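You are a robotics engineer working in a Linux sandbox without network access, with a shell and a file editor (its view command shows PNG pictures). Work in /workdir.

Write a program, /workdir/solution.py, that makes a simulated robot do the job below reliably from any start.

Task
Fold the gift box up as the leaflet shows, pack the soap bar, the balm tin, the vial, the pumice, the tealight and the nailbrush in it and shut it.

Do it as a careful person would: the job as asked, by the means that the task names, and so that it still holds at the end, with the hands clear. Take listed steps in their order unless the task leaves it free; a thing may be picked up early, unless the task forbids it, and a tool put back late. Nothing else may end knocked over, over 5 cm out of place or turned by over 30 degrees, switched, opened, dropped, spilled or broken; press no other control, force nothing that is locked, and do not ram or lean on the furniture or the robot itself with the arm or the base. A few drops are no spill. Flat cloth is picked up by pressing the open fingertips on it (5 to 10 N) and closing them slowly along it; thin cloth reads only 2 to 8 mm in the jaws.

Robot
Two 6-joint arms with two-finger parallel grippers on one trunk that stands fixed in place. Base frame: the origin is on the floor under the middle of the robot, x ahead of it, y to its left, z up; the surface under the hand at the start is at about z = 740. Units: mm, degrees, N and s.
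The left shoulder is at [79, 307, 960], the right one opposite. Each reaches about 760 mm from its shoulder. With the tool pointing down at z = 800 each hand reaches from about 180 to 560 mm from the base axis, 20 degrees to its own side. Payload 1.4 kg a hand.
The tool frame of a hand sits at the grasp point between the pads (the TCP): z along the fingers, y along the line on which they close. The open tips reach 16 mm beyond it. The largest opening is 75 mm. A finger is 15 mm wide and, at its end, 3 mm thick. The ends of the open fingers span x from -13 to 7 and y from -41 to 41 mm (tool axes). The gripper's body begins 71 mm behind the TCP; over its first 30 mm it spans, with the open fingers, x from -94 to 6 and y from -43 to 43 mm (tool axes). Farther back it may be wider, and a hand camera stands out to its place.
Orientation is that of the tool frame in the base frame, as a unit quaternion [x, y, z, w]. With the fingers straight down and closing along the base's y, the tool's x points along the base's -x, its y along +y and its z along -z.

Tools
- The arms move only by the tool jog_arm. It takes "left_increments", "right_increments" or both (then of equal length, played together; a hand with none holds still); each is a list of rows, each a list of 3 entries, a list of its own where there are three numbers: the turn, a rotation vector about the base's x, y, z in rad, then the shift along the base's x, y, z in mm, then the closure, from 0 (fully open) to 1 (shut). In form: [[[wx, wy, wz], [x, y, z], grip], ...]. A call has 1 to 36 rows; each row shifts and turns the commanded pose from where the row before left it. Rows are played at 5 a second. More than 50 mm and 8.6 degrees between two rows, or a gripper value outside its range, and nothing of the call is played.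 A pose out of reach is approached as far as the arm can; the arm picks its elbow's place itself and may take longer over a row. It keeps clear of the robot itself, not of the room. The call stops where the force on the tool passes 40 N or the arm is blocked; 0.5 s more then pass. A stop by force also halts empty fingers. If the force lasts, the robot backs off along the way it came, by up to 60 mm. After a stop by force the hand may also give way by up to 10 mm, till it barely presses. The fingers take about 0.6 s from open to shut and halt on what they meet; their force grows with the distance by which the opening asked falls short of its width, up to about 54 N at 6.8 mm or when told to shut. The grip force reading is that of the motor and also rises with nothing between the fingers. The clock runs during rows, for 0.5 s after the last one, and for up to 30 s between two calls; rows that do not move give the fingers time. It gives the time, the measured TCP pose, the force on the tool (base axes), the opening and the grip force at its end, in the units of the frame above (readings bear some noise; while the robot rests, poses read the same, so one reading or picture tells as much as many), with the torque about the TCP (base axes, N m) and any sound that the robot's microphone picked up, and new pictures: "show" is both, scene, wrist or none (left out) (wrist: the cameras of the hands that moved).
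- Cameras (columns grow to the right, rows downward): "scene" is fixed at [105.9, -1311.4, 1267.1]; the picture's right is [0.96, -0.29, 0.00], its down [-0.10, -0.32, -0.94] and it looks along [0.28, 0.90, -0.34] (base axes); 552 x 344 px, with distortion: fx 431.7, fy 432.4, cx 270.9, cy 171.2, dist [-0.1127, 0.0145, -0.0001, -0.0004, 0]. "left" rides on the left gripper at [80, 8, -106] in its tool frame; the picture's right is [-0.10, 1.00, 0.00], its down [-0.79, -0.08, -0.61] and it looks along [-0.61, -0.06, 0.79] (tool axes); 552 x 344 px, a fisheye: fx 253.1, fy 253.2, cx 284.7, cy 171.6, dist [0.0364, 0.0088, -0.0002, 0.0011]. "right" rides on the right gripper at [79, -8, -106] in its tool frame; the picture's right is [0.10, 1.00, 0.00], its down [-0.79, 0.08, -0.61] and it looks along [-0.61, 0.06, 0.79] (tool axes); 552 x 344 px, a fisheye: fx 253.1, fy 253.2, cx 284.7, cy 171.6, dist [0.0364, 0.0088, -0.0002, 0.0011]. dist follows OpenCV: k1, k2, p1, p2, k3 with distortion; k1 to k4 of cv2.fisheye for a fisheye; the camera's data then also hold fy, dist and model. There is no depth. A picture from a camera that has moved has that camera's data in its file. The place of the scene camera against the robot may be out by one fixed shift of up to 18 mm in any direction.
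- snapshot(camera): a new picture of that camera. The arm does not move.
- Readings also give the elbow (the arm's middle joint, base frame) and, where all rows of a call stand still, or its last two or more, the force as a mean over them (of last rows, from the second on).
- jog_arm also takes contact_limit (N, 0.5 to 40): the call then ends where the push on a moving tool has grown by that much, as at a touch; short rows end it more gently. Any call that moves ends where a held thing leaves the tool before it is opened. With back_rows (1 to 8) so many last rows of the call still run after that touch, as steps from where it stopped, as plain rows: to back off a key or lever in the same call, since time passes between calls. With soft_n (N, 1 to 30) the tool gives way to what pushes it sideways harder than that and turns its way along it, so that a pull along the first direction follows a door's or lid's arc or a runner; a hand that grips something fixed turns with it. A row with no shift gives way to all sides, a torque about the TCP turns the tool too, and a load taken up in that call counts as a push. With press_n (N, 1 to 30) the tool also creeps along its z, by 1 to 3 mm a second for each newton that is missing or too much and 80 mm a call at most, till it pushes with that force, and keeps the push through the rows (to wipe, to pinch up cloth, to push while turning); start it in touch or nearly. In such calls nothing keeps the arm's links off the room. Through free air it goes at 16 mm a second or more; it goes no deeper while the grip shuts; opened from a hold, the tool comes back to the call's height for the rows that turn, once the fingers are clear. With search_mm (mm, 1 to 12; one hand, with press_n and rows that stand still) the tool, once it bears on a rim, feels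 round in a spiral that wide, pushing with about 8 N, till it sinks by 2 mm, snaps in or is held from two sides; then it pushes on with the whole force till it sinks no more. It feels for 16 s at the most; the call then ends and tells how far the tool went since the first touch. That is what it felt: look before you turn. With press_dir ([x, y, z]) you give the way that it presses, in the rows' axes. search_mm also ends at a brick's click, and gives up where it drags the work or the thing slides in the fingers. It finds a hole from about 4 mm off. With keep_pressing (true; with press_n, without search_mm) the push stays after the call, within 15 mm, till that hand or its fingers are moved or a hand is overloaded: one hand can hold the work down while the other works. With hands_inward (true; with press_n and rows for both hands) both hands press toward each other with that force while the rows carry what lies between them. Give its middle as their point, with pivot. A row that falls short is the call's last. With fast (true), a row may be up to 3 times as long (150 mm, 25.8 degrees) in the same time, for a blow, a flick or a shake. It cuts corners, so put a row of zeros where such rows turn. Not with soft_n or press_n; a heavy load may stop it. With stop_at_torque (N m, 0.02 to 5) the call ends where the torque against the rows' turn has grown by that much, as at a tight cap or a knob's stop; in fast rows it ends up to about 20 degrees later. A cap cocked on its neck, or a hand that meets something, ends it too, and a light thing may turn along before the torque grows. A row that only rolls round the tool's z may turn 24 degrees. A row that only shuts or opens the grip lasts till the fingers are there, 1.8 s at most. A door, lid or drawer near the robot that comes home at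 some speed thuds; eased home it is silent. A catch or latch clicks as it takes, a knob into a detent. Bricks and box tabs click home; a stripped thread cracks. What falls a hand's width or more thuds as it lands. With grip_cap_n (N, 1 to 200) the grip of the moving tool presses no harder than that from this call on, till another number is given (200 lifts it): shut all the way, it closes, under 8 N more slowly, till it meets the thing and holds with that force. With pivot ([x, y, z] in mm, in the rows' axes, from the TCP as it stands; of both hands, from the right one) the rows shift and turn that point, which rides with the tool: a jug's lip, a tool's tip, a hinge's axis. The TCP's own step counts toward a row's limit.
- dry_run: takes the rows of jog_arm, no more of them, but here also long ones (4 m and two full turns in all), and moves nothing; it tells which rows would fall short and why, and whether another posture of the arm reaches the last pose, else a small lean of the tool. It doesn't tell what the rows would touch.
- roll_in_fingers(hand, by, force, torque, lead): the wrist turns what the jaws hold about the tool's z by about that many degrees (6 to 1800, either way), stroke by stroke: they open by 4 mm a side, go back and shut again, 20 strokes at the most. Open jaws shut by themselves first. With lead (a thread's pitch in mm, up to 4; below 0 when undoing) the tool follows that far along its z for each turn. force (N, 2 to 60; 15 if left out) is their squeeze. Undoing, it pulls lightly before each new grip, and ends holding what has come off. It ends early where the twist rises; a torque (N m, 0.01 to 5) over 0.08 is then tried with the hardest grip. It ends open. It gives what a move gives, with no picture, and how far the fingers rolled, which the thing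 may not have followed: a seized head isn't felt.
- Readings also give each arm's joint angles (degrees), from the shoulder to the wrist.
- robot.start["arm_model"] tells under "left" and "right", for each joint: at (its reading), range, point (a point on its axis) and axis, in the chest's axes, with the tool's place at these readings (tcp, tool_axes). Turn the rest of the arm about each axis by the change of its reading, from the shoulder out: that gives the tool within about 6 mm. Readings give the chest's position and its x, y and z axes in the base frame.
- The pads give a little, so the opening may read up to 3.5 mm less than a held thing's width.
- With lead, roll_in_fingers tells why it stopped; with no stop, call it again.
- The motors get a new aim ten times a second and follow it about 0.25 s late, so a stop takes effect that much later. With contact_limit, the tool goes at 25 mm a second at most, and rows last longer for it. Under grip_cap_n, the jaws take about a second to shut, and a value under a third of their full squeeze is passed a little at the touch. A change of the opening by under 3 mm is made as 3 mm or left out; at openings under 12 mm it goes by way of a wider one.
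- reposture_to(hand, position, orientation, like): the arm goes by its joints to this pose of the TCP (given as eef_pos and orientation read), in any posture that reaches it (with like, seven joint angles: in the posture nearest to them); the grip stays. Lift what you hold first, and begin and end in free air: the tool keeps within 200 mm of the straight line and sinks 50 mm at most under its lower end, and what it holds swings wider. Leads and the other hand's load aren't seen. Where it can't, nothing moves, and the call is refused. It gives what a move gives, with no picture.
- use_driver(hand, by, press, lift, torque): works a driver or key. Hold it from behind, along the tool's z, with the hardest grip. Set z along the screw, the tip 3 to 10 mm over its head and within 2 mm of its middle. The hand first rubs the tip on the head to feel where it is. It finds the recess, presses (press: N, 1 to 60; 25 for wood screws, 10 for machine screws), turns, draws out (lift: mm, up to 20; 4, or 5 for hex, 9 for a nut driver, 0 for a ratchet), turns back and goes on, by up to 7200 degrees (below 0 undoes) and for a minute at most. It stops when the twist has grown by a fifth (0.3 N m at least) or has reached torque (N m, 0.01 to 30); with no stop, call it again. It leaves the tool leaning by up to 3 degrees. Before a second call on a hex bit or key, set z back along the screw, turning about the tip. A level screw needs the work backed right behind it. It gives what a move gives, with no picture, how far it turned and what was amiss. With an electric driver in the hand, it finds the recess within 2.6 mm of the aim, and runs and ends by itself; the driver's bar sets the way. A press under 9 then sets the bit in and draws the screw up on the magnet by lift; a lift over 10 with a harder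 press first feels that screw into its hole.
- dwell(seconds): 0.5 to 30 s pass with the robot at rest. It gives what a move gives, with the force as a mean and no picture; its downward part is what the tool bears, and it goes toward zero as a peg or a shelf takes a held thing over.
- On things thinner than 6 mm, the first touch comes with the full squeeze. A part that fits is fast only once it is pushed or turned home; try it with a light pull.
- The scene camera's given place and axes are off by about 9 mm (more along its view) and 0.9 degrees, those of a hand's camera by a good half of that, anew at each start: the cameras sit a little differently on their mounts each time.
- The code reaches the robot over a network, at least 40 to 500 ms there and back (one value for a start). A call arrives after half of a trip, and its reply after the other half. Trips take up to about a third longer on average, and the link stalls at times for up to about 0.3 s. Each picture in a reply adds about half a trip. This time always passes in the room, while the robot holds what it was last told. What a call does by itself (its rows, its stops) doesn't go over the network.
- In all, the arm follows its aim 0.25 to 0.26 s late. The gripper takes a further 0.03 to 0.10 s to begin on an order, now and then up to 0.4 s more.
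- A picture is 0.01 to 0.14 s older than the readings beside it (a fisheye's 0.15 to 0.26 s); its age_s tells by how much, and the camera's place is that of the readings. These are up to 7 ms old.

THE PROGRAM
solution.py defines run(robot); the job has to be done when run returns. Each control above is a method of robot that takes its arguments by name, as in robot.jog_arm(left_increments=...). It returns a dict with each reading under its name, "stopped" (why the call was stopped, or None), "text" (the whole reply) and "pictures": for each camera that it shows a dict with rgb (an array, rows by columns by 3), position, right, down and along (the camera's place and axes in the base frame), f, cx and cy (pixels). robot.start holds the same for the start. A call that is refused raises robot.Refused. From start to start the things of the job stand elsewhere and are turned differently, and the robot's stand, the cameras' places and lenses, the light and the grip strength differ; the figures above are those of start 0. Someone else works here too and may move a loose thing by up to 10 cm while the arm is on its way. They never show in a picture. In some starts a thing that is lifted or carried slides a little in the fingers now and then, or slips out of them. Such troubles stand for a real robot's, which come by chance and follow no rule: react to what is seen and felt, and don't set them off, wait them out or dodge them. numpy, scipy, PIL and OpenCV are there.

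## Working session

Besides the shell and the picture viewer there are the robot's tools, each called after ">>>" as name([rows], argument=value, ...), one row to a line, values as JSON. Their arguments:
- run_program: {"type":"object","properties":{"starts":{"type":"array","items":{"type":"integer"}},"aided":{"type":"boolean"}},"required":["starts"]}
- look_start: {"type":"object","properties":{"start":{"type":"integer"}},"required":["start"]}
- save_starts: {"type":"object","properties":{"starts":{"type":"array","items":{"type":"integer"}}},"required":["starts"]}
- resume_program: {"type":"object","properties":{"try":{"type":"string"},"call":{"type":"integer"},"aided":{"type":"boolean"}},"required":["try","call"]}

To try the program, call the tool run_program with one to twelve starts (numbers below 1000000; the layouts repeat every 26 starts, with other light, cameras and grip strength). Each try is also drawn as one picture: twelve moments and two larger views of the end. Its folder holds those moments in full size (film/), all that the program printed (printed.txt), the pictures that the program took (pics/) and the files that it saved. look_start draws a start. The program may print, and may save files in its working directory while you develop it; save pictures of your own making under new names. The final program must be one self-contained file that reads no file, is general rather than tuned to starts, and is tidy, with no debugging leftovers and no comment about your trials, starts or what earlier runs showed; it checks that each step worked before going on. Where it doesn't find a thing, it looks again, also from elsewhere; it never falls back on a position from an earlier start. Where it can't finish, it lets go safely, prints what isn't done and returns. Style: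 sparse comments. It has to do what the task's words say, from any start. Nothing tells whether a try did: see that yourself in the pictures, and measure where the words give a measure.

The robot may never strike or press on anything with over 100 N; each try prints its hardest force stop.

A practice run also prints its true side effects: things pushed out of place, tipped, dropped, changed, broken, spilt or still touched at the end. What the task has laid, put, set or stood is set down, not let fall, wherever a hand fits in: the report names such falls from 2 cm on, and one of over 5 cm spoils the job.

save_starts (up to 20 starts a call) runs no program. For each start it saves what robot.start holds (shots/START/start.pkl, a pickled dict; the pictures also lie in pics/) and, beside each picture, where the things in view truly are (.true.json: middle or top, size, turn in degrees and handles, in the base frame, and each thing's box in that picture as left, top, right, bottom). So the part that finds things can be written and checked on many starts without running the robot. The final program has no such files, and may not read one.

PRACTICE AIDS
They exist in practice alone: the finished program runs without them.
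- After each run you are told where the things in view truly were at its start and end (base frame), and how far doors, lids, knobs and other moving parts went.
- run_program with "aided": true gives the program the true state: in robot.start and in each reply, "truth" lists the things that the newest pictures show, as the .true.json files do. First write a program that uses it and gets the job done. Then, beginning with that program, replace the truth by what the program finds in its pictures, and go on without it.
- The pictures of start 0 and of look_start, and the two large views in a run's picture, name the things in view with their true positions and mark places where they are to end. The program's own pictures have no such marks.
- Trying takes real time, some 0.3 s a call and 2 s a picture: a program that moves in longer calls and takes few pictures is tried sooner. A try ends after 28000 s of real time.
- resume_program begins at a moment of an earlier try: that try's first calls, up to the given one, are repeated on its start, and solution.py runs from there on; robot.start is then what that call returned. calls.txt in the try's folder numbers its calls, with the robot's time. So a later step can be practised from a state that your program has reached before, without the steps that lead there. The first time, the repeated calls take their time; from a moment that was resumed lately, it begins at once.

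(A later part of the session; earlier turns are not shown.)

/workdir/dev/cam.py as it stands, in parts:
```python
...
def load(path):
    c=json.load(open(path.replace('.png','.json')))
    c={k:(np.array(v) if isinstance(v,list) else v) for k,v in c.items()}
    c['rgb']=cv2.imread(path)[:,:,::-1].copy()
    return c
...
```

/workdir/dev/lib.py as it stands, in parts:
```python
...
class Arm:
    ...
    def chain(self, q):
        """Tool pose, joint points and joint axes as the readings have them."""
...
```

View /workdir/tmp/m.png

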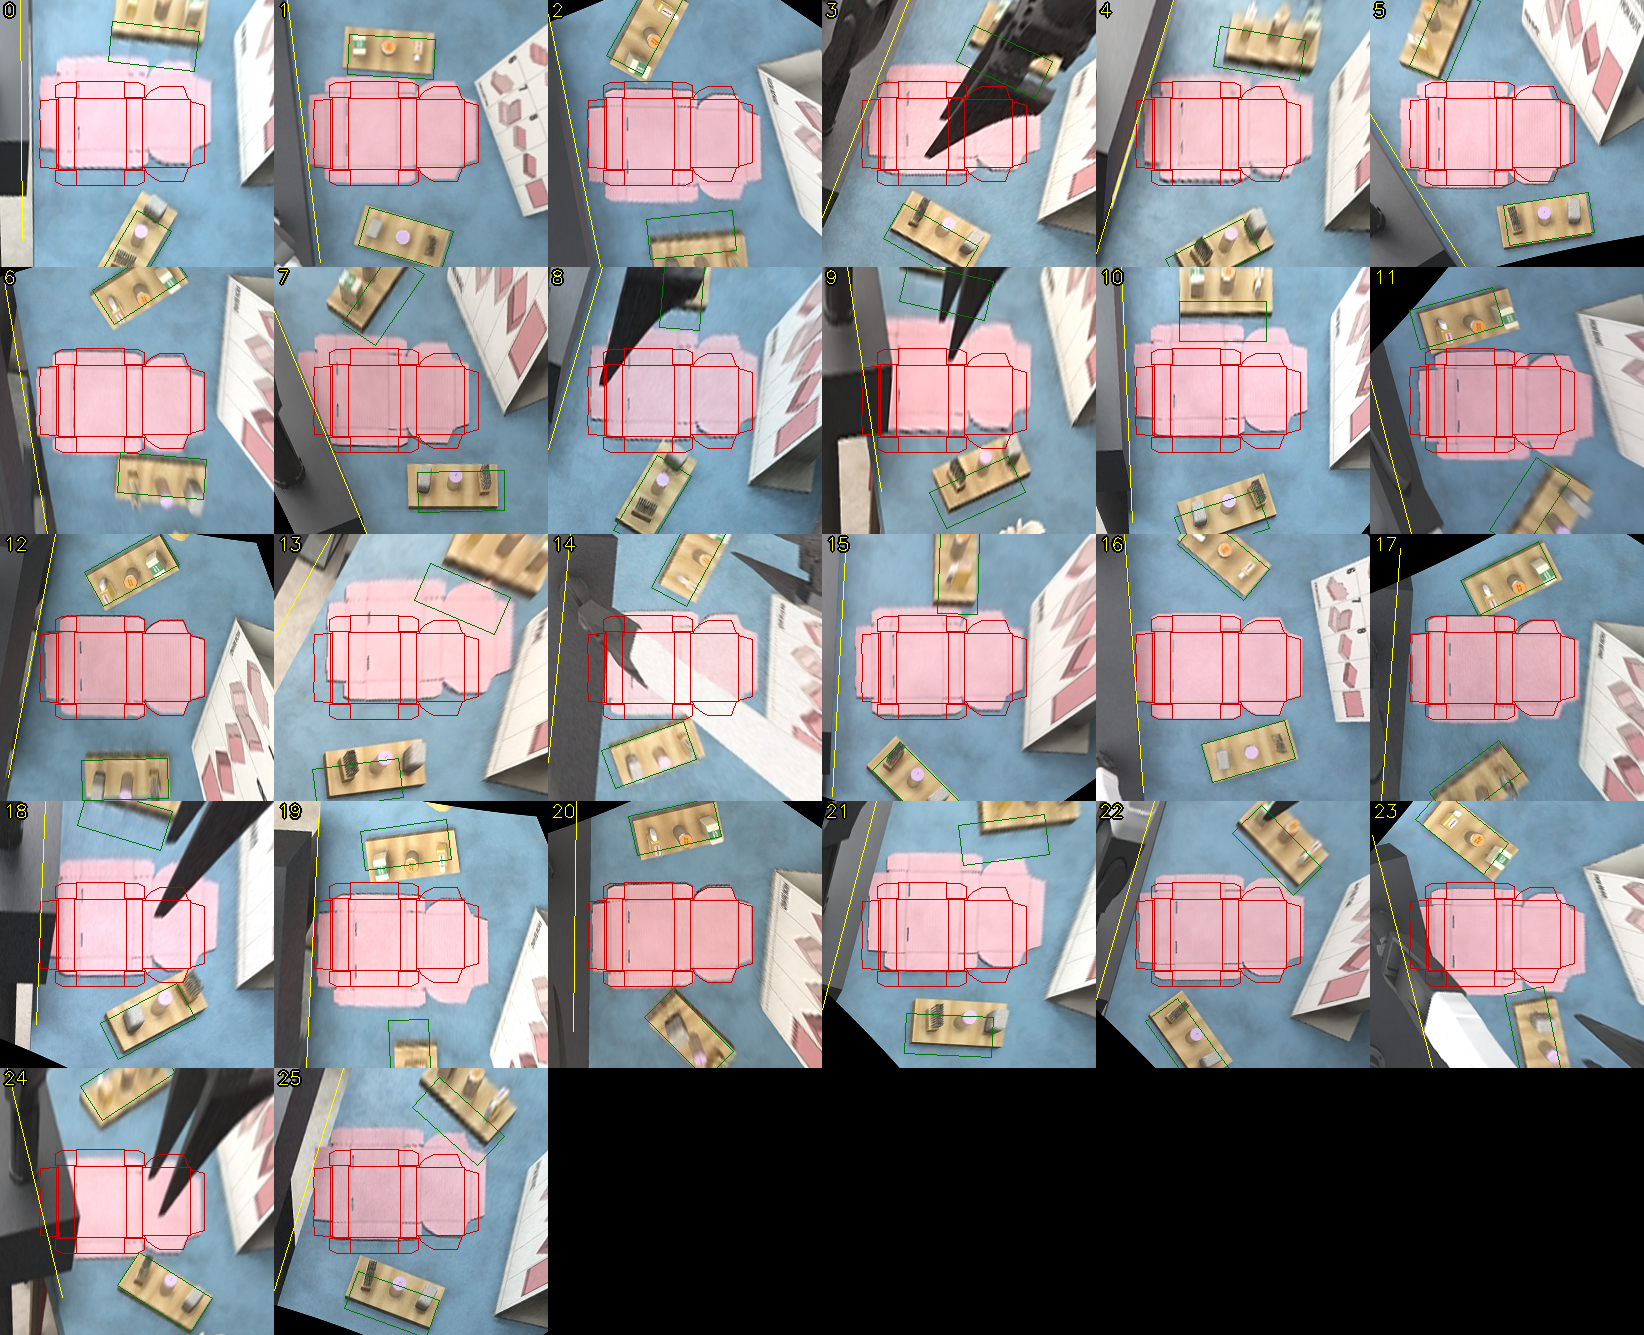

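```bash
cd /workdir; python - <<'E'
import sys,pickle; sys.path.insert(0,'dev')
from lib import *
np.set_printoptions(precision=1,suppress=True)
st=pickle.load(open('shots/1/start.pkl','rb'))
a=Arm('right',st); p,R,pts,ax=a.chain(a.q)
print(a.q,a.low,a.high); print((pts-p)@R); print(pts); print(ax)
E
grep -rhi "reach\|itself" runs/00[3-8]*/printed.txt | cut -c1-260 | sort | uniq | head -20
```

```text
[-47.   23.3  82.5  73.6  91.1 -46.7] [-148.  -88.    2.  -88.    2. -118.] [173. 118. 175.  88. 178. 118.]
[[ 213.   279.    30.1]
 [ 199.5  263.6  -10.6]
 [ 129.7  182.6 -252. ]
 [ -43.4   -0.5 -240.3]
 [ -71.5  -28.2 -166.4]
 [ -44.4    0.5 -131.1]]
[[  60.1 -299.8  919.1]
 [  73.8 -314.4  960. ]
 [ 145.  -390.7 1202.5]
 [ 317.  -575.  1193.4]
 [ 344.4 -604.4 1119.9]
 [ 317.2 -576.3 1084.2]]
[[ 0.   0.   1. ]
 [ 0.7  0.7  0. ]
 [ 0.7  0.7  0. ]
 [ 0.7  0.7  0. ]
 [-0.7  0.7 -0. ]
 [-0.  -0.  -1. ]]
dict_keys(['stopped', 'text', 'time', 'left_eef_pos', 'left_orientation', 'left_contact_force', 'left_wrist_torque', 'left_grip_width', 'left_finger_force', 'left_joint angles', 'left_elbow', 'right_eef_pos', 'right_orientation', 'right_contact_force', 'right_
right hand out of reach, approached as far as the arm can: row 4 (row 4: joint 4 at its end (1 is at the shoulder); short by 28.0 mm and 0.0 degrees)
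```

```bash
cd /workdir; ls; wc -l src/*.py dev/*.py; cat src/a_geom.py src/b_arm.py
```

```text
dev
pics
runs
shots
solution.py
src
start0
tmp
  118 src/a_geom.py
  105 src/b_arm.py
   64 src/c_box.py
  180 src/d_see.py
  152 src/e_cell.py
   13 src/f_moves.py
    7 dev/build.py
   44 dev/cam.py
   76 dev/devtools.py
   25 dev/e1.py
   31 dev/e2.py
   26 dev/e3.py
   65 dev/flatfit.py
   45 dev/kin.py
   36 dev/lay.py
  632 dev/lib.py
   13 dev/mont.py
   52 dev/rig.py
   20 dev/t1.py
   21 dev/t10.py
   15 dev/t11.py
   17 dev/t2.py
   50 dev/t3.py
   41 dev/t4.py
   26 dev/t5.py
   22 dev/t6.py
   56 dev/t7.py
   41 dev/t8.py
   15 dev/t9.py
   16 dev/truth.py
 2024 total
from collections import namedtuple

import cv2
import numpy as np
from scipy import ndimage
from scipy.spatial.transform import Rotation

# ---------------------------------------------------------------- geometry

TABLE = 740.0
DOWN = np.diag([-1.0, 1.0, -1.0])
HANDS = ("left", "right")


class Trouble(Exception):
    """A step that could not be done."""


def vec(*a):
    return np.array(a, float)


def unit(v):
    return v / (np.linalg.norm(v, axis=-1, keepdims=True) + 1e-12)


def skew(a):
    return np.array([[0, -a[2], a[1]], [a[2], 0, -a[0]], [-a[1], a[0], 0]])


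def turn(axis, deg):
    k, t = skew(axis), np.radians(deg)
    return np.eye(3) + np.sin(t) * k + (1 - np.cos(t)) * k @ k


def spin(v):
    """Rotation matrix of a rotation vector in degrees."""
    n = np.linalg.norm(v)
    return turn(v / n, n) if n > 1e-9 else np.eye(3)


def spin_of(R):
    return np.degrees(Rotation.from_matrix(R).as_rotvec())


def rx(deg):
    return turn((1, 0, 0), deg)


def ry(deg):
    return turn((0, 1, 0), deg)


def rz(deg):
    return turn((0, 0, 1), deg)


def sin(deg):
    return np.sin(np.radians(deg))


def cos(deg):
    return np.cos(np.radians(deg))


def heading(v):
    return np.degrees(np.arctan2(v[1], v[0]))


def wrap(deg, period=360):
    return (deg + period / 2) % period - period / 2


def slopes(f, x, step=1e-3):
    y = f(x)
    return np.array([(f(x + step * e) - y) / step for e in np.eye(len(x))]).T


def sample(img, uv):
    return ndimage.map_coordinates(img, [uv[..., 1], uv[..., 0]], order=1, mode="nearest")


class Picture:
    """One picture with its lens; points are given in the camera's axes."""

    def __init__(self, data):
        self.rgb = np.asarray(data["rgb"]).astype(np.float32)
        self.fisheye = data.get("model") == "fisheye"
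        self.k = np.asarray(data.get("dist", np.zeros(5)), float)
        self.f = vec(data["f"], data.get("fy", data["f"]))
        self.c = vec(data["cx"], data["cy"])
        self.place = np.array(data["position"], float)
        self.axes = Rotation.from_matrix(np.array([data["right"], data["down"], data["along"]]).T).as_matrix()
        self.size = vec(*self.rgb.shape[1::-1])

    def stretch(self, t):
        k = self.k
        if self.fisheye:
            return 1 + t ** 2 * (k[0] + t ** 2 * (k[1] + t ** 2 * (k[2] + t ** 2 * k[3])))
        return 1 + t ** 2 * (k[0] + t ** 2 * k[1])

    def pixels(self, X):
        r = np.hypot(X[..., 0], X[..., 1]) + 1e-9
        t = np.arctan2(r, X[..., 2]) if self.fisheye else np.minimum(r / np.maximum(X[..., 2], 1e-3), 1.5)
        return X[..., :2] * (t * self.stretch(t) / r)[..., None] * self.f + self.c

    def rays(self, uv):
        xy = (np.asarray(uv, float) - self.c) / self.f
        r = np.linalg.norm(xy, axis=-1, keepdims=True) + 1e-9
        t = r
        for _ in range(12):
            t = r / self.stretch(t)
        t = t if self.fisheye else np.arctan(t)
        return np.concatenate([xy / r * np.sin(t), np.cos(t)], axis=-1)

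    def holds(self, uv, rim=4):
        inside = np.all((uv > rim) & (uv < self.size - 1 - rim), axis=-1)
        return inside & (np.linalg.norm(uv - self.c, axis=-1) < 285 - rim) if self.fisheye else inside


# ---------------------------------------------------------------- arms

WORK = vec(380, 0, TABLE)
# What differs between an arm's readings and its true pose: joint zeros, sag of the wrist,
# turn and shift of its foot, turn and shift of its camera.
ARM_SPREAD = np.r_[0.5, 1.2, 1.2, 3.5, 1.5, 3.0, 0.1, 0.2, [0.9] * 3, [9.0] * 3, [0.4] * 3, [6.0] * 3]
BACKLASH = vec(0.1, 0, 0, 0, 0.07, 0.04)
FRICTION = vec(0.15, 0.3, 0.25, 0.25, 0.28, 0.2)
STIFFNESS = vec(80, 80, 80, 10, 10, 10)


class Arm:
    def __init__(self, name, start):
        model, chest = start["arm_model"][name], np.array(start["chest position"])
        self.name, self.side = name, 1 if name == "left" else -1
        self.used = [i for i, a in enumerate(model["axis"]) if np.linalg.norm(a) > 0.5]
        self.zero = np.array(model["at"])[self.used]
        self.low, self.high = np.array(model["range"])[self.used].T
        self.points = np.array(model["point"])[self.used] + chest
        self.axes = unit(np.array(model["axis"])[self.used])
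        self.p0 = np.array(start[name + "_eef_pos"], float)
        self.R0 = Rotation.from_matrix(np.array(model["tool_axes"]).T).as_matrix()
        self.cross = [(skew(a), skew(a) @ skew(a)) for a in self.axes]
        along = unit(vec(-0.6093, -0.0596 * self.side, 0.7907))
        right = unit(np.cross(np.cross(along, vec(-0.0975 * self.side, 0.9952, 0)), along))
        self.mount = vec(79.7, 7.8 * self.side, -106.5), np.array([right, np.cross(along, right), along]).T
        self.errors = np.zeros(len(ARM_SPREAD))
        self.q, self.trend = self.zero.copy(), np.zeros(6)
        self.goal, self.trim, self.bias = self.q.copy(), np.zeros(6), np.zeros(6)
        self.sent = self.chain(self.q)[:2]
        self.grip, self.width = 0.0, 75.0

    def chain(self, q):
        """Tool pose, joint points and joint axes as the readings have them."""
        R, t, points, axes = np.eye(3), np.zeros(3), np.zeros((6, 3)), np.zeros((6, 3))
        angles = np.radians(q - self.zero)
        for j, (k, kk) in enumerate(self.cross):
            points[j], axes[j] = R @ self.points[j] + t, R @ self.axes[j]
            R = R @ (np.eye(3) + np.sin(angles[j]) * k + (1 - np.cos(angles[j])) * kk)
            t = points[j] - R @ self.points[j]
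        return R @ self.p0 + t, R @ self.R0, points, axes

    def true_chain(self, q, errors=None):
        e = self.errors if errors is None else errors
        p, R, points, axes = self.chain(q)
        lever = p + R @ (-40, 0, -100) - points[3:5]
        load = 0.011 * (lever[:, 0] * axes[3:5, 1] - lever[:, 1] * axes[3:5, 0])
        q = q + e[:6]
        q[3:5] += (0.2 + e[6:8]) * load
        p, R, points, axes = self.chain(q)
        Q = spin(e[8:11])
        shift = WORK - Q @ WORK + e[11:14]
        return Q @ p + shift, Q @ R, points @ Q.T + shift, axes @ Q.T

    def pose(self, errors=None):
        return self.true_chain(self.q - BACKLASH * self.trend, errors)[:2]

    def camera_on_tool(self, e):
        return self.mount[0] + e[3:], spin(e[:3]) @ self.mount[1]

    def camera(self, errors=None):
        e = self.errors if errors is None else errors
        (p, R), (mp, mR) = self.pose(e), self.camera_on_tool(e[14:])
        return p + R @ mp, R @ mR

    def solve(self, p, R, q=None, chain=None):
        """Joint angles for a true pose and their least distance from a limit (below 0: no reach)."""
        if q is None:
            out = heading(p - self.points[0])
            roll = wrap(heading(-R[:, 0]) - out)
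            q = vec(out * self.axes[0][2], 30, 95, 35, 90, 0)
            q[5] = np.clip(roll * np.sign(self.chain(q)[3][5, 2]), -110, 110)
        for _ in range(30):
            pp, RR, points, axes = (chain or self.true_chain)(q)
            miss = np.r_[p - pp, 3.5 * spin_of(R @ RR.T)]
            if miss @ miss < 0.01:
                room = np.minimum(q - self.low, self.high - q)
                return q, min(room.min(), q[2] - 24, 60 - abs(q[4] - 90))
            J = np.vstack([np.radians(np.cross(axes, pp - points)).T, 3.5 * axes.T])
            step = J.T @ np.linalg.solve(J @ J.T + 0.01 * np.eye(6), miss)
            q = q + step * min(1, 25 / np.abs(step).max())
        return q, -100.0

    def strain(self, q, point, push):
        """How far the joints' aims must lead for a point of the tool to push with that force."""
        p, R, points, axes = self.true_chain(q)
        return np.degrees(np.cross(axes, p + R @ point - points) @ push / 1000 / STIFFNESS)

    def pushing(self, point):
        """The force that the joints' lag tells at a point of the tool."""
        p, R, points, axes = self.true_chain(self.q)
        torque = np.radians(self.goal + self.bias + self.trim - FRICTION * self.trend - self.q) * STIFFNESS
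        weight = 1 / (FRICTION * STIFFNESS)
        return np.linalg.lstsq(weight[:, None] * np.cross(axes, p + R @ point - points) / 1000, weight * torque, rcond=None)[0]

    def read(self, reply):
        q = np.array(reply[self.name + "_joint angles"], float)[self.used]
        p, _, points, axes = self.chain(q)
        J = np.radians(np.cross(axes, p - points)).T
        q = q + J.T @ np.linalg.solve(J @ J.T + 25 * np.eye(3), np.array(reply[self.name + "_eef_pos"]) - p)
        self.trend = np.clip(self.trend + (q - self.q) / 0.15, -1, 1)
        self.q, self.width = q, reply[self.name + "_grip_width"]
        self.force = np.array(reply.get(self.name + "_mean force", reply[self.name + "_contact_force"]), float)
```

```bash
cd /workdir; cat src/c_box.py src/d_see.py src/e_cell.py src/f_moves.py
```

```text
# ---------------------------------------------------------------- the box
# Box frame: origin on the table under the middle of the floor, u toward the lid, v to the left.

CARD = 3.0


def mirrored(half):
    return half + [(u, -v) for u, v in half[::-1]]


def make_panels():
    """name: (parent, point on the crease, axis that folds it up, outline when flat)."""
    panels = {
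        "floor": (None, (0, 0), (1, 0), mirrored([(-76.6, 106.4), (76.6, 106.4)])),
        "front": ("floor", (-76.6, 0), (0, 1), mirrored([(-125.7, 108.3), (-76.6, 108.3)])),
        "top": ("front", (-125.7, 0), (0, 1), mirrored([(-132.4, 104), (-125.7, 104)])),
        "inner": ("top", (-132.4, 0), (0, 1), mirrored(
            [(-180.5, 41), (-183.4, 43), (-183.4, 74), (-180.5, 76), (-180.5, 101.2), (-132.4, 104)])),
        "back": ("floor", (76.6, 0), (0, -1), mirrored([(76.6, 106.4), (126, 106.4)])),
        "lid": ("back", (126, 0), (0, -1), mirrored([(126, 101.7), (269.5, 101.7)])),
        "flap": ("lid", (269.5, 0), (0, -1), mirrored([(269.5, 97.2), (310.7, 85)])),
    }
    for s, tag in ((1, "L"), (-1, "R")):
        for name, parent, point, axis, outline in (
            ("side", "floor", (0, 106.4), (s, 0), [(-73.2, 106.4), (-73.2, 155.8), (73.2, 155.8), (73.2, 106.4)]),
            ("fear", "side" + tag, (-73.2, 0), (0, 1),
             [(-133.6, 109.7), (-133.6, 144), (-113.7, 153.9), (-73.2, 153.9), (-73.2, 109.7)]),
            ("bear", "side" + tag, (73.2, 0), (0, -1),
             [(73.2, 109.7), (73.2, 153.8), (111, 153.8), (131, 143.7), (131, 109.7)]),
            ("wing", "lid", (0, 101.7), (s, 0),
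             [(133.5, 101.7), (134.3, 107.4), (140.4, 118.7), (152.1, 128.6), (165.7, 136.7), (179, 142.9),
              (247.8, 142.9), (263.6, 101.7)]),
        ):
            panels[name + tag] = (parent, (point[0], s * point[1]), axis, [(u, s * v) for u, v in outline][::s])
    return {n: (p, vec(*pt, CARD / 2), vec(*ax, 0), np.array(o, float)) for n, (p, pt, ax, o) in panels.items()}


PANELS = make_panels()
CREASES = list(PANELS)[1:]


def fold_frames(angles):
    """For each panel the (R, t) that takes its flat place to its folded one."""
    frames = {"floor": (np.eye(3), np.zeros(3))}
    for name in CREASES:
        parent, point, axis, _ = PANELS[name]
        (R, t), Q = frames[parent], turn(axis, angles[name])
        frames[name] = R @ Q, t + R @ (point - Q @ point)
    return frames


def on_panel(angles, name, u, v, w=CARD / 2):
    R, t = fold_frames(angles)[name]
    return R @ vec(u, v, w) + t


def in_outline(outline, uv, grow=0.0):
    """Whether points lie in the convex hull of an outline, grown by so much."""
    hull = cv2.convexHull(outline.astype(np.float32))[:, 0].astype(float)
    along = unit(np.roll(hull, -1, 0) - hull)
    out = np.c_[along[:, 1], -along[:, 0]]
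    return (uv @ out.T - (hull * out).sum(1)).max(-1) < grow


# ---------------------------------------------------------------- seeing the box


def make_rim():
    """Points along the card's cut edges: panel, flat place, outward direction."""
    rim = []
    for name, (_, _, _, outline) in PANELS.items():
        others = [o for n, (_, _, _, o) in PANELS.items() if n != name]
        centre = outline.mean(0)
        for a, b in zip(outline, np.roll(outline, -1, 0)):
            length = np.linalg.norm(b - a)
            if length < 8:
                continue
            out = vec(a[1] - b[1], b[0] - a[0]) / length
            out *= np.sign(out @ (a - centre))
            for t in np.linspace(3 / length, 1 - 3 / length, max(2, int(length / 5))):
                p = a + t * (b - a)
                joined = any(in_outline(o, p + 0.5 * out) for o in others)
                rim.append((list(PANELS).index(name), *p, *out, joined))
    return np.array(rim)


RIM = make_rim()


def hits(frames, eye, rays):
    """Distance along each ray to each panel (inf where it passes)."""
    far = np.full((len(PANELS), len(rays)), np.inf)
    for k, (name, (_, _, _, outline)) in enumerate(PANELS.items()):
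        R, t = frames[name]
        o, d = (eye - t) @ R, rays @ R
        s = (CARD / 2 - o[2]) / np.where(np.abs(d[:, 2]) < 1e-6, 1e-6, d[:, 2])
        ok = (s > 0) & in_outline(outline, o[:2] + s[:, None] * d[:, :2], 0.5)
        far[k, ok] = s[ok]
    return far


def tints(rgb):
    level = rgb.mean(-1) + 20
    r, g, b = np.moveaxis(rgb, -1, 0)
    return (r - g) / level, (b - g) / level


def is_card(rgb):
    red, blue = tints(rgb)
    return (red > 0.012) & (blue > -0.3 * red - 0.035) & (blue < red + 0.03) & (rgb.max(-1) > 105)


def is_table(rgb):
    red, blue = tints(rgb)
    return (blue - red > 0.13) & (red < -0.04) & (rgb.max(-1) > 60)


def best_step(profile, allowed, s):
    """Where along each profile the allowed fall is steepest, and how steep."""
    fall = profile[:, 4:-8] - profile[:, 8:-4]
    j = np.where(allowed, fall, 0).argmax(1)
    i, k = np.arange(len(j)), np.clip(j, 1, fall.shape[1] - 2)
    a, b, c = fall[i, k - 1], fall[i, k], fall[i, k + 1]
    part = np.clip(0.5 * (a - c) / np.minimum(a - 2 * b + c, -1e-6), -1, 1)
    return s[6:-6][k] + 0.5 * part, np.where(allowed[i, j] & (j == k), b, 0)


def rim_points(frames, chosen, face=0.0):
    R = np.array([frames[n][0] for n in PANELS])[chosen[:, 0].astype(int)]
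    t = np.array([frames[n][1] for n in PANELS])[chosen[:, 0].astype(int)]
    flat = np.c_[chosen[:, 1:3], CARD / 2 + face + np.zeros(len(chosen))]
    return np.einsum("nij,nj->ni", R, flat) + t, R


def find_rim(pic, eye, axes, angles, reach):
    """Match the box's outline against the table; eye and axes are the camera's, in the box frame."""
    frames = fold_frames(angles)
    P, R = rim_points(frames, RIM)
    out = np.einsum("nij,nj->ni", R[:, :, :2], RIM[:, 3:5])
    along = np.cross(R[:, :, 2], out)
    away = unit(np.cross(along, P - eye))
    away *= np.sign((away * out).sum(1) + 1e-9)[:, None]
    face = CARD / 2 * np.sign((away * R[:, :, 2]).sum(1))
    P = P + face[:, None] * R[:, :, 2]
    dist = np.linalg.norm(P - eye, axis=1)
    uv = pic.pixels((P - eye) @ axes)
    clear = np.isinf(hits(frames, eye, unit(P + away * (1 + 0.008 * dist[:, None]) - eye)).min(0))
    keep = clear & pic.holds(uv) & (((P - eye) @ axes)[:, 2] > 10)
    P, uv, along, away = P[keep], uv[keep], along[keep], away[keep]
    t = unit(pic.pixels((P + along - eye) @ axes) - uv)
    n = np.c_[-t[:, 1], t[:, 0]]
    n *= np.sign(((pic.pixels((P + away - eye) @ axes) - uv) * n).sum(1))[:, None]
    s = np.arange(-reach - 3, reach + 3.01, 0.5)
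    line = uv[:, None] + s[:, None] * n[:, None]
    rgb = np.stack([sum(sample(pic.rgb[..., c], line + k * t[:, None]) for k in (-1, 1)) / 2 for c in range(3)], -1)
    allowed = is_card(rgb[:, :-12]) & is_table(rgb[:, 12:])
    shift, steep = best_step(rgb[..., 0] - 0.7 * rgb[..., 2], allowed, s)
    found = uv + shift[:, None] * n
    good = (steep > 8) & pic.holds(found)
    backed = is_card(rgb[:, 0]) | is_table(rgb[:, -1])
    return RIM[keep][good], face[keep][good], found[good], n[good], RIM[keep][backed, 0]


def fit_box(pic, eye, axes, cover, angles, loose):
    """Fit the camera's pose in the box frame (prior covariance cover) and the loose creases (name: spread)."""
    names = list(loose)
    prior = np.zeros((6 + len(names),) * 2)
    prior[:6, :6] = np.linalg.inv(cover)
    prior[6:, 6:] = np.diag([loose[n] ** -2.0 for n in names])
    x, info = np.zeros(len(prior)), prior

    def state(x):
        return eye + x[3:6], spin(x[:3]) @ axes, {**angles, **{n: angles[n] + d for n, d in zip(names, x[6:])}}

    spread = np.sqrt(np.trace(cover[3:, 3:])) * pic.f[0] / np.linalg.norm(eye) + 5 * np.sqrt(np.trace(cover[:3, :3]))
    reach = float(np.clip(1.5 * spread + max([0, *loose.values()]), 6, 45))
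    for reach in [round(reach * 0.6 ** k) for k in range(6) if reach * 0.6 ** k > 3.5] + [3, 3]:
        rim, face, found, n, tried = find_rim(pic, *state(x), reach)
        if len(rim) < 10:
            return None

        def miss(x):
            e, A, a = state(x)
            return ((pic.pixels((rim_points(fold_frames(a), rim, face)[0] - e) @ A) - found) * n).sum(1)

        J = slopes(miss, x)
        for _ in range(3):
            r = miss(x)
            w = 1 / (1 + (6 * r / reach) ** 2) / (reach / 3) ** 2
            info = J.T @ (w[:, None] * J) + prior
            x = x - np.linalg.solve(info, J.T @ (w * r) + prior @ x)
    close = np.abs(miss(x)) < 1.2
    after = np.linalg.inv(info)
    return dict(x=x[:6], cover=after[:6, :6], angles=state(x)[2], count=close.sum(), share=close.sum() / len(tried),
                spread=dict(zip(names, np.sqrt(np.diag(after)[6:]))), state=state(x), found=found[close],
                seen={name: int((rim[close, 0] == k).sum()) for k, name in enumerate(PANELS)})


def make_finger_rim():
    """Outline of an open finger as its own camera sees it: place, direction, way out in the picture."""
    rim = []
    for s in (1, -1):
        for a, b, count, out in (((7, 40.6, 14), (7, 45.8, -14), 9, (s, 0)), ((7, 50.3, -24), (7, 63.1, -55), 8, (s, 0)),
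                                 ((7, 38.4, 14.5), (7, 38.9, 14.5), 2, (0, -1)), ((3, 38.3, 16), (-6, 38.3, 16), 3, (-s, 0)),
                                 ((-11, 38.65, 13), (-40, 40.5, -17), 8, (-s, 0))):
            a, b = vec(*a) * (1, s, 1), vec(*b) * (1, s, 1)
            rim += [np.r_[a + t * (b - a), unit(b - a), out] for t in np.linspace(0, 1, count)]
    return np.array(rim)


FINGER_RIM = make_finger_rim()


def fit_fingers(pic, arm):
    """How the hand's camera sits, from the open fingers: (values, information) or None."""
    def pixels(x, P):
        p, R = arm.camera_on_tool(x)
        return pic.pixels((P - p) @ R)

    P, bright = FINGER_RIM[:, :3], pic.rgb.max(-1)
    x, prior = np.zeros(6), np.diag(ARM_SPREAD[14:] ** -2.0)
    for reach in (16, 10, 6, 3, 3, 2):
        uv = pixels(x, P)
        t = unit(pixels(x, P + FINGER_RIM[:, 3:6]) - uv)
        n = np.c_[-t[:, 1], t[:, 0]]
        n *= np.sign((n * FINGER_RIM[:, 6:]).sum(1))[:, None]
        s = np.arange(-reach - 3, reach + 3.01, 0.5)
        v = sample(bright, uv[:, None] + s[:, None] * n[:, None])
        shift, steep = best_step(-v, (v[:, :-12] < 125) & (v[:, 12:] > v[:, :-12] + 35), s)
        good = steep > 15
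        found = uv + shift[:, None] * n

        def miss(x):
            return ((pixels(x, P) - found) * n).sum(1)[good]

        J = slopes(miss, x)
        for _ in range(4):
            r = miss(x)
            w = 1 / (1 + (4 * r / reach) ** 2) / (reach / 3) ** 2
            info = J.T @ (w[:, None] * J)
            x = x - np.linalg.solve(info + prior, J.T @ (w * r) + prior @ x)
    return (x, info + prior) if (np.abs(miss(x)) < 1).sum() > 40 else None


# ---------------------------------------------------------------- robot and belief

TIP = vec(-0.5, 0, 16)
# A point of the tool at a place in the box frame, with the tool's axes, its closure and its push.
Aim = namedtuple("Aim", "at R point grip push", defaults=(TIP, None, np.zeros(3)))
ONE_VIEW = np.diag(np.r_[[0.15] * 3, [0.7] * 3] ** 2)


class Cell:
    """The two arms, and a Gaussian belief about their errors and the box's place."""

    def __init__(self, robot):
        self.robot, self.reply = robot, robot.start
        self.arms = {h: Arm(h, robot.start) for h in HANDS}
        self.left, self.right = self.arms["left"], self.arms["right"]
        for arm in self.arms.values():
            arm.read(robot.start)
        self.box = vec(0, 0, 0)
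        self.angles = dict.fromkeys(CREASES, 0.0)
        self.cover = np.diag(np.r_[ARM_SPREAD, ARM_SPREAD, 12, 12, 3] ** 2)
        self.sounds = []

    def other(self, arm):
        return self.right if arm is self.left else self.left

    def part(self, arm):
        return np.arange(len(ARM_SPREAD)) + (0 if arm is self.left else len(ARM_SPREAD))

    def to_world(self, p, R=np.eye(3)):
        B = rz(self.box[2])
        return B @ p + vec(*self.box[:2], TABLE), B @ R

    def to_box(self, p, R=np.eye(3), box=None):
        box = self.box if box is None else box
        B = rz(-box[2])
        return B @ (p - vec(*box[:2], TABLE)), B @ R

    def correct(self, index, H, cover, x, after):
        """Take in a fit that moved H @ state (prior covariance cover) by x and left the covariance after."""
        gain = self.cover[:, index] @ H.T @ np.linalg.inv(cover)
        step = gain @ x
        self.cover = self.cover - gain @ (cover - after) @ gain.T
        for arm in self.arms.values():
            arm.errors = arm.errors + step[self.part(arm)]
        self.box = self.box + step[-3:]

    def learn_mount(self, arm, pic):
        fit = fit_fingers(pic, arm)
        if fit:
            index = self.part(arm)[14:]
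            cover = self.cover[np.ix_(index, index)]
            H, noise = np.eye(6), np.linalg.inv(fit[1]) + np.diag([0.05] * 3 + [0.3] * 3) ** 2
            K = cover @ np.linalg.inv(cover + noise)
            self.correct(index, H, cover, K @ (fit[0] - arm.errors[14:]), cover - K @ cover)
        return fit is not None

    def may_have_moved(self, mm, deg):
        self.cover[-3:, -3:] += np.diag([mm, mm, deg]) ** 2

    def see_box(self, arm, pic, loose=None):
        """Update the belief from a hand picture; None if the box is not as expected."""
        index = np.r_[self.part(arm), -3, -2, -1]
        x0 = np.r_[arm.errors, self.box]
        eye, axes = self.to_box(*arm.camera())

        def view(x):
            e, A = self.to_box(*arm.camera(x[:-3]), x[-3:])
            return np.r_[spin_of(A @ axes.T), e - eye]

        H = slopes(view, x0)
        cover = H @ self.cover[np.ix_(index, index)] @ H.T + ONE_VIEW
        fit = fit_box(pic, eye, axes, cover, self.angles, loose or {})
        self.last_fit = fit
        if not fit or fit["count"] < 30 or fit["share"] < 0.45 or fit["x"] @ np.linalg.solve(cover, fit["x"]) > 45:
            return None
        self.correct(index, H, cover, fit["x"], fit["cover"])
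        self.angles = fit["angles"]
        return fit

    def take(self, reply):
        self.reply = reply
        for arm in self.arms.values():
            arm.read(reply)
            if reply["stopped"] or any(k.startswith(arm.name + " hand out of reach") for k in reply):
                arm.goal, arm.trim, arm.bias, arm.sent = arm.q.copy(), np.zeros(6), np.zeros(6), arm.chain(arm.q)[:2]
        return reply

    def play(self, tracks, rest=0, show=None, **options):
        """Play joint tracks {arm: [(q, grip, bias), ...]} together, one entry a row."""
        count = max(len(t) for t in tracks.values()) + rest
        for first in range(0, count, 36):
            call = dict(options)
            for arm, track in tracks.items():
                rows = []
                for k in range(first, min(count, first + 36)):
                    q, arm.grip, arm.bias = track[min(k, len(track) - 1)] if track else (arm.goal, arm.grip, arm.bias)
                    arm.trim = np.clip(arm.trim + q - arm.goal, np.minimum(arm.trim, -FRICTION), np.maximum(arm.trim, FRICTION))
                    arm.goal = q
                    p, R = arm.chain(q + arm.trim + arm.bias)[:2]
                    rows.append([np.radians(spin_of(R @ arm.sent[1].T)).tolist(), (p - arm.sent[0]).tolist(), float(arm.grip)])
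                    arm.sent = p, R
                call[arm.name + "_increments"] = rows
            if show and first + 36 >= count:
                call["show"] = show
            reply = self.take(self.robot.jog_arm(**call))
            if reply["stopped"]:
                break
        return reply

    def joints(self, arm, aim, near=None):
        q, room = arm.solve(*self.to_world(aim.at - aim.R @ aim.point, aim.R), near)
        if room < 1:
            raise Trouble(f"the {arm.name} hand cannot reach {aim.at.round()} of the box")
        return q

    def sweep(self, arm, aims, step=30.0, start=None):
        """Joint track along straight lines through aims."""
        q, grip, bias = start or (arm.goal, arm.grip, arm.bias)
        track = []
        for aim in aims:
            p, R = self.to_box(*arm.true_chain(q)[:2])
            p, w, grip0, bias0 = p + R @ aim.point, spin_of(aim.R @ R.T), grip, bias
            grip = grip if aim.grip is None else aim.grip
            bias = arm.strain(self.joints(arm, aim, q), aim.point, rz(self.box[2]) @ aim.push)
            size = np.linalg.norm(aim.at - p) / step, np.linalg.norm(w) / min(6.0, step), np.abs(bias - bias0).max() / 1.5
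            count = int(max(size)) + 1
            for t in np.arange(1, count + 1) / count:
                q = self.joints(arm, aim._replace(at=p + t * (aim.at - p), R=spin(t * w) @ R), q)
                track.append((q, grip0 + t * (grip - grip0), bias0 + t * (bias - bias0)))
        return track

    def swing(self, arm, aim, start=None):
        """Joint track straight from joint angles to joint angles."""
        q0, grip, _ = start or (arm.goal, arm.grip, arm.bias)
        q = self.joints(arm, aim)
        poses = [arm.chain(q0 + t * (q - q0))[:2] for t in np.linspace(0, 1, 7)]
        size = max(max(np.linalg.norm(b[0] - a[0]) / 40, np.linalg.norm(spin_of(b[1] @ a[1].T)) / 7.5)
                   for a, b in zip(poses, poses[1:]))
        count = int(6 * size) + 1
        return [(q0 + (q - q0) * k / count, grip if aim.grip is None else aim.grip, np.zeros(6)) for k in range(1, count + 1)]

    def settle(self, *arms, within=1.2):
        """Work off what the soft joints leave between goal and reading."""
        for _ in range(3):
            off = [a for a in arms if np.linalg.norm(a.chain(a.q)[0] - a.chain(a.goal)[0]) > within]
            if not off:
                break
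            for arm in off:
                arm.trim = np.clip(arm.trim + 0.9 * (arm.goal - arm.q), -2, 2)
            self.play({arm: [] for arm in off}, rest=1)


# ---------------------------------------------------------------- hand poses in the box frame


def tool(yaw, lean_u=0.0, lean_v=0.0):
    """Tool axes: the fingers' slanted edge faces yaw, and the hand leans toward +u and +v by so many degrees."""
    return spin(vec(-lean_v, lean_u, 0)) @ rz(yaw) @ DOWN


def tip_drop(R, width=0.0):
    """How far the fingertips' lowest corner lies under the middle of their ends."""
    return 7.0 * abs(R[2, 0]) + (width / 2 + 2.5) * abs(R[2, 1])
```

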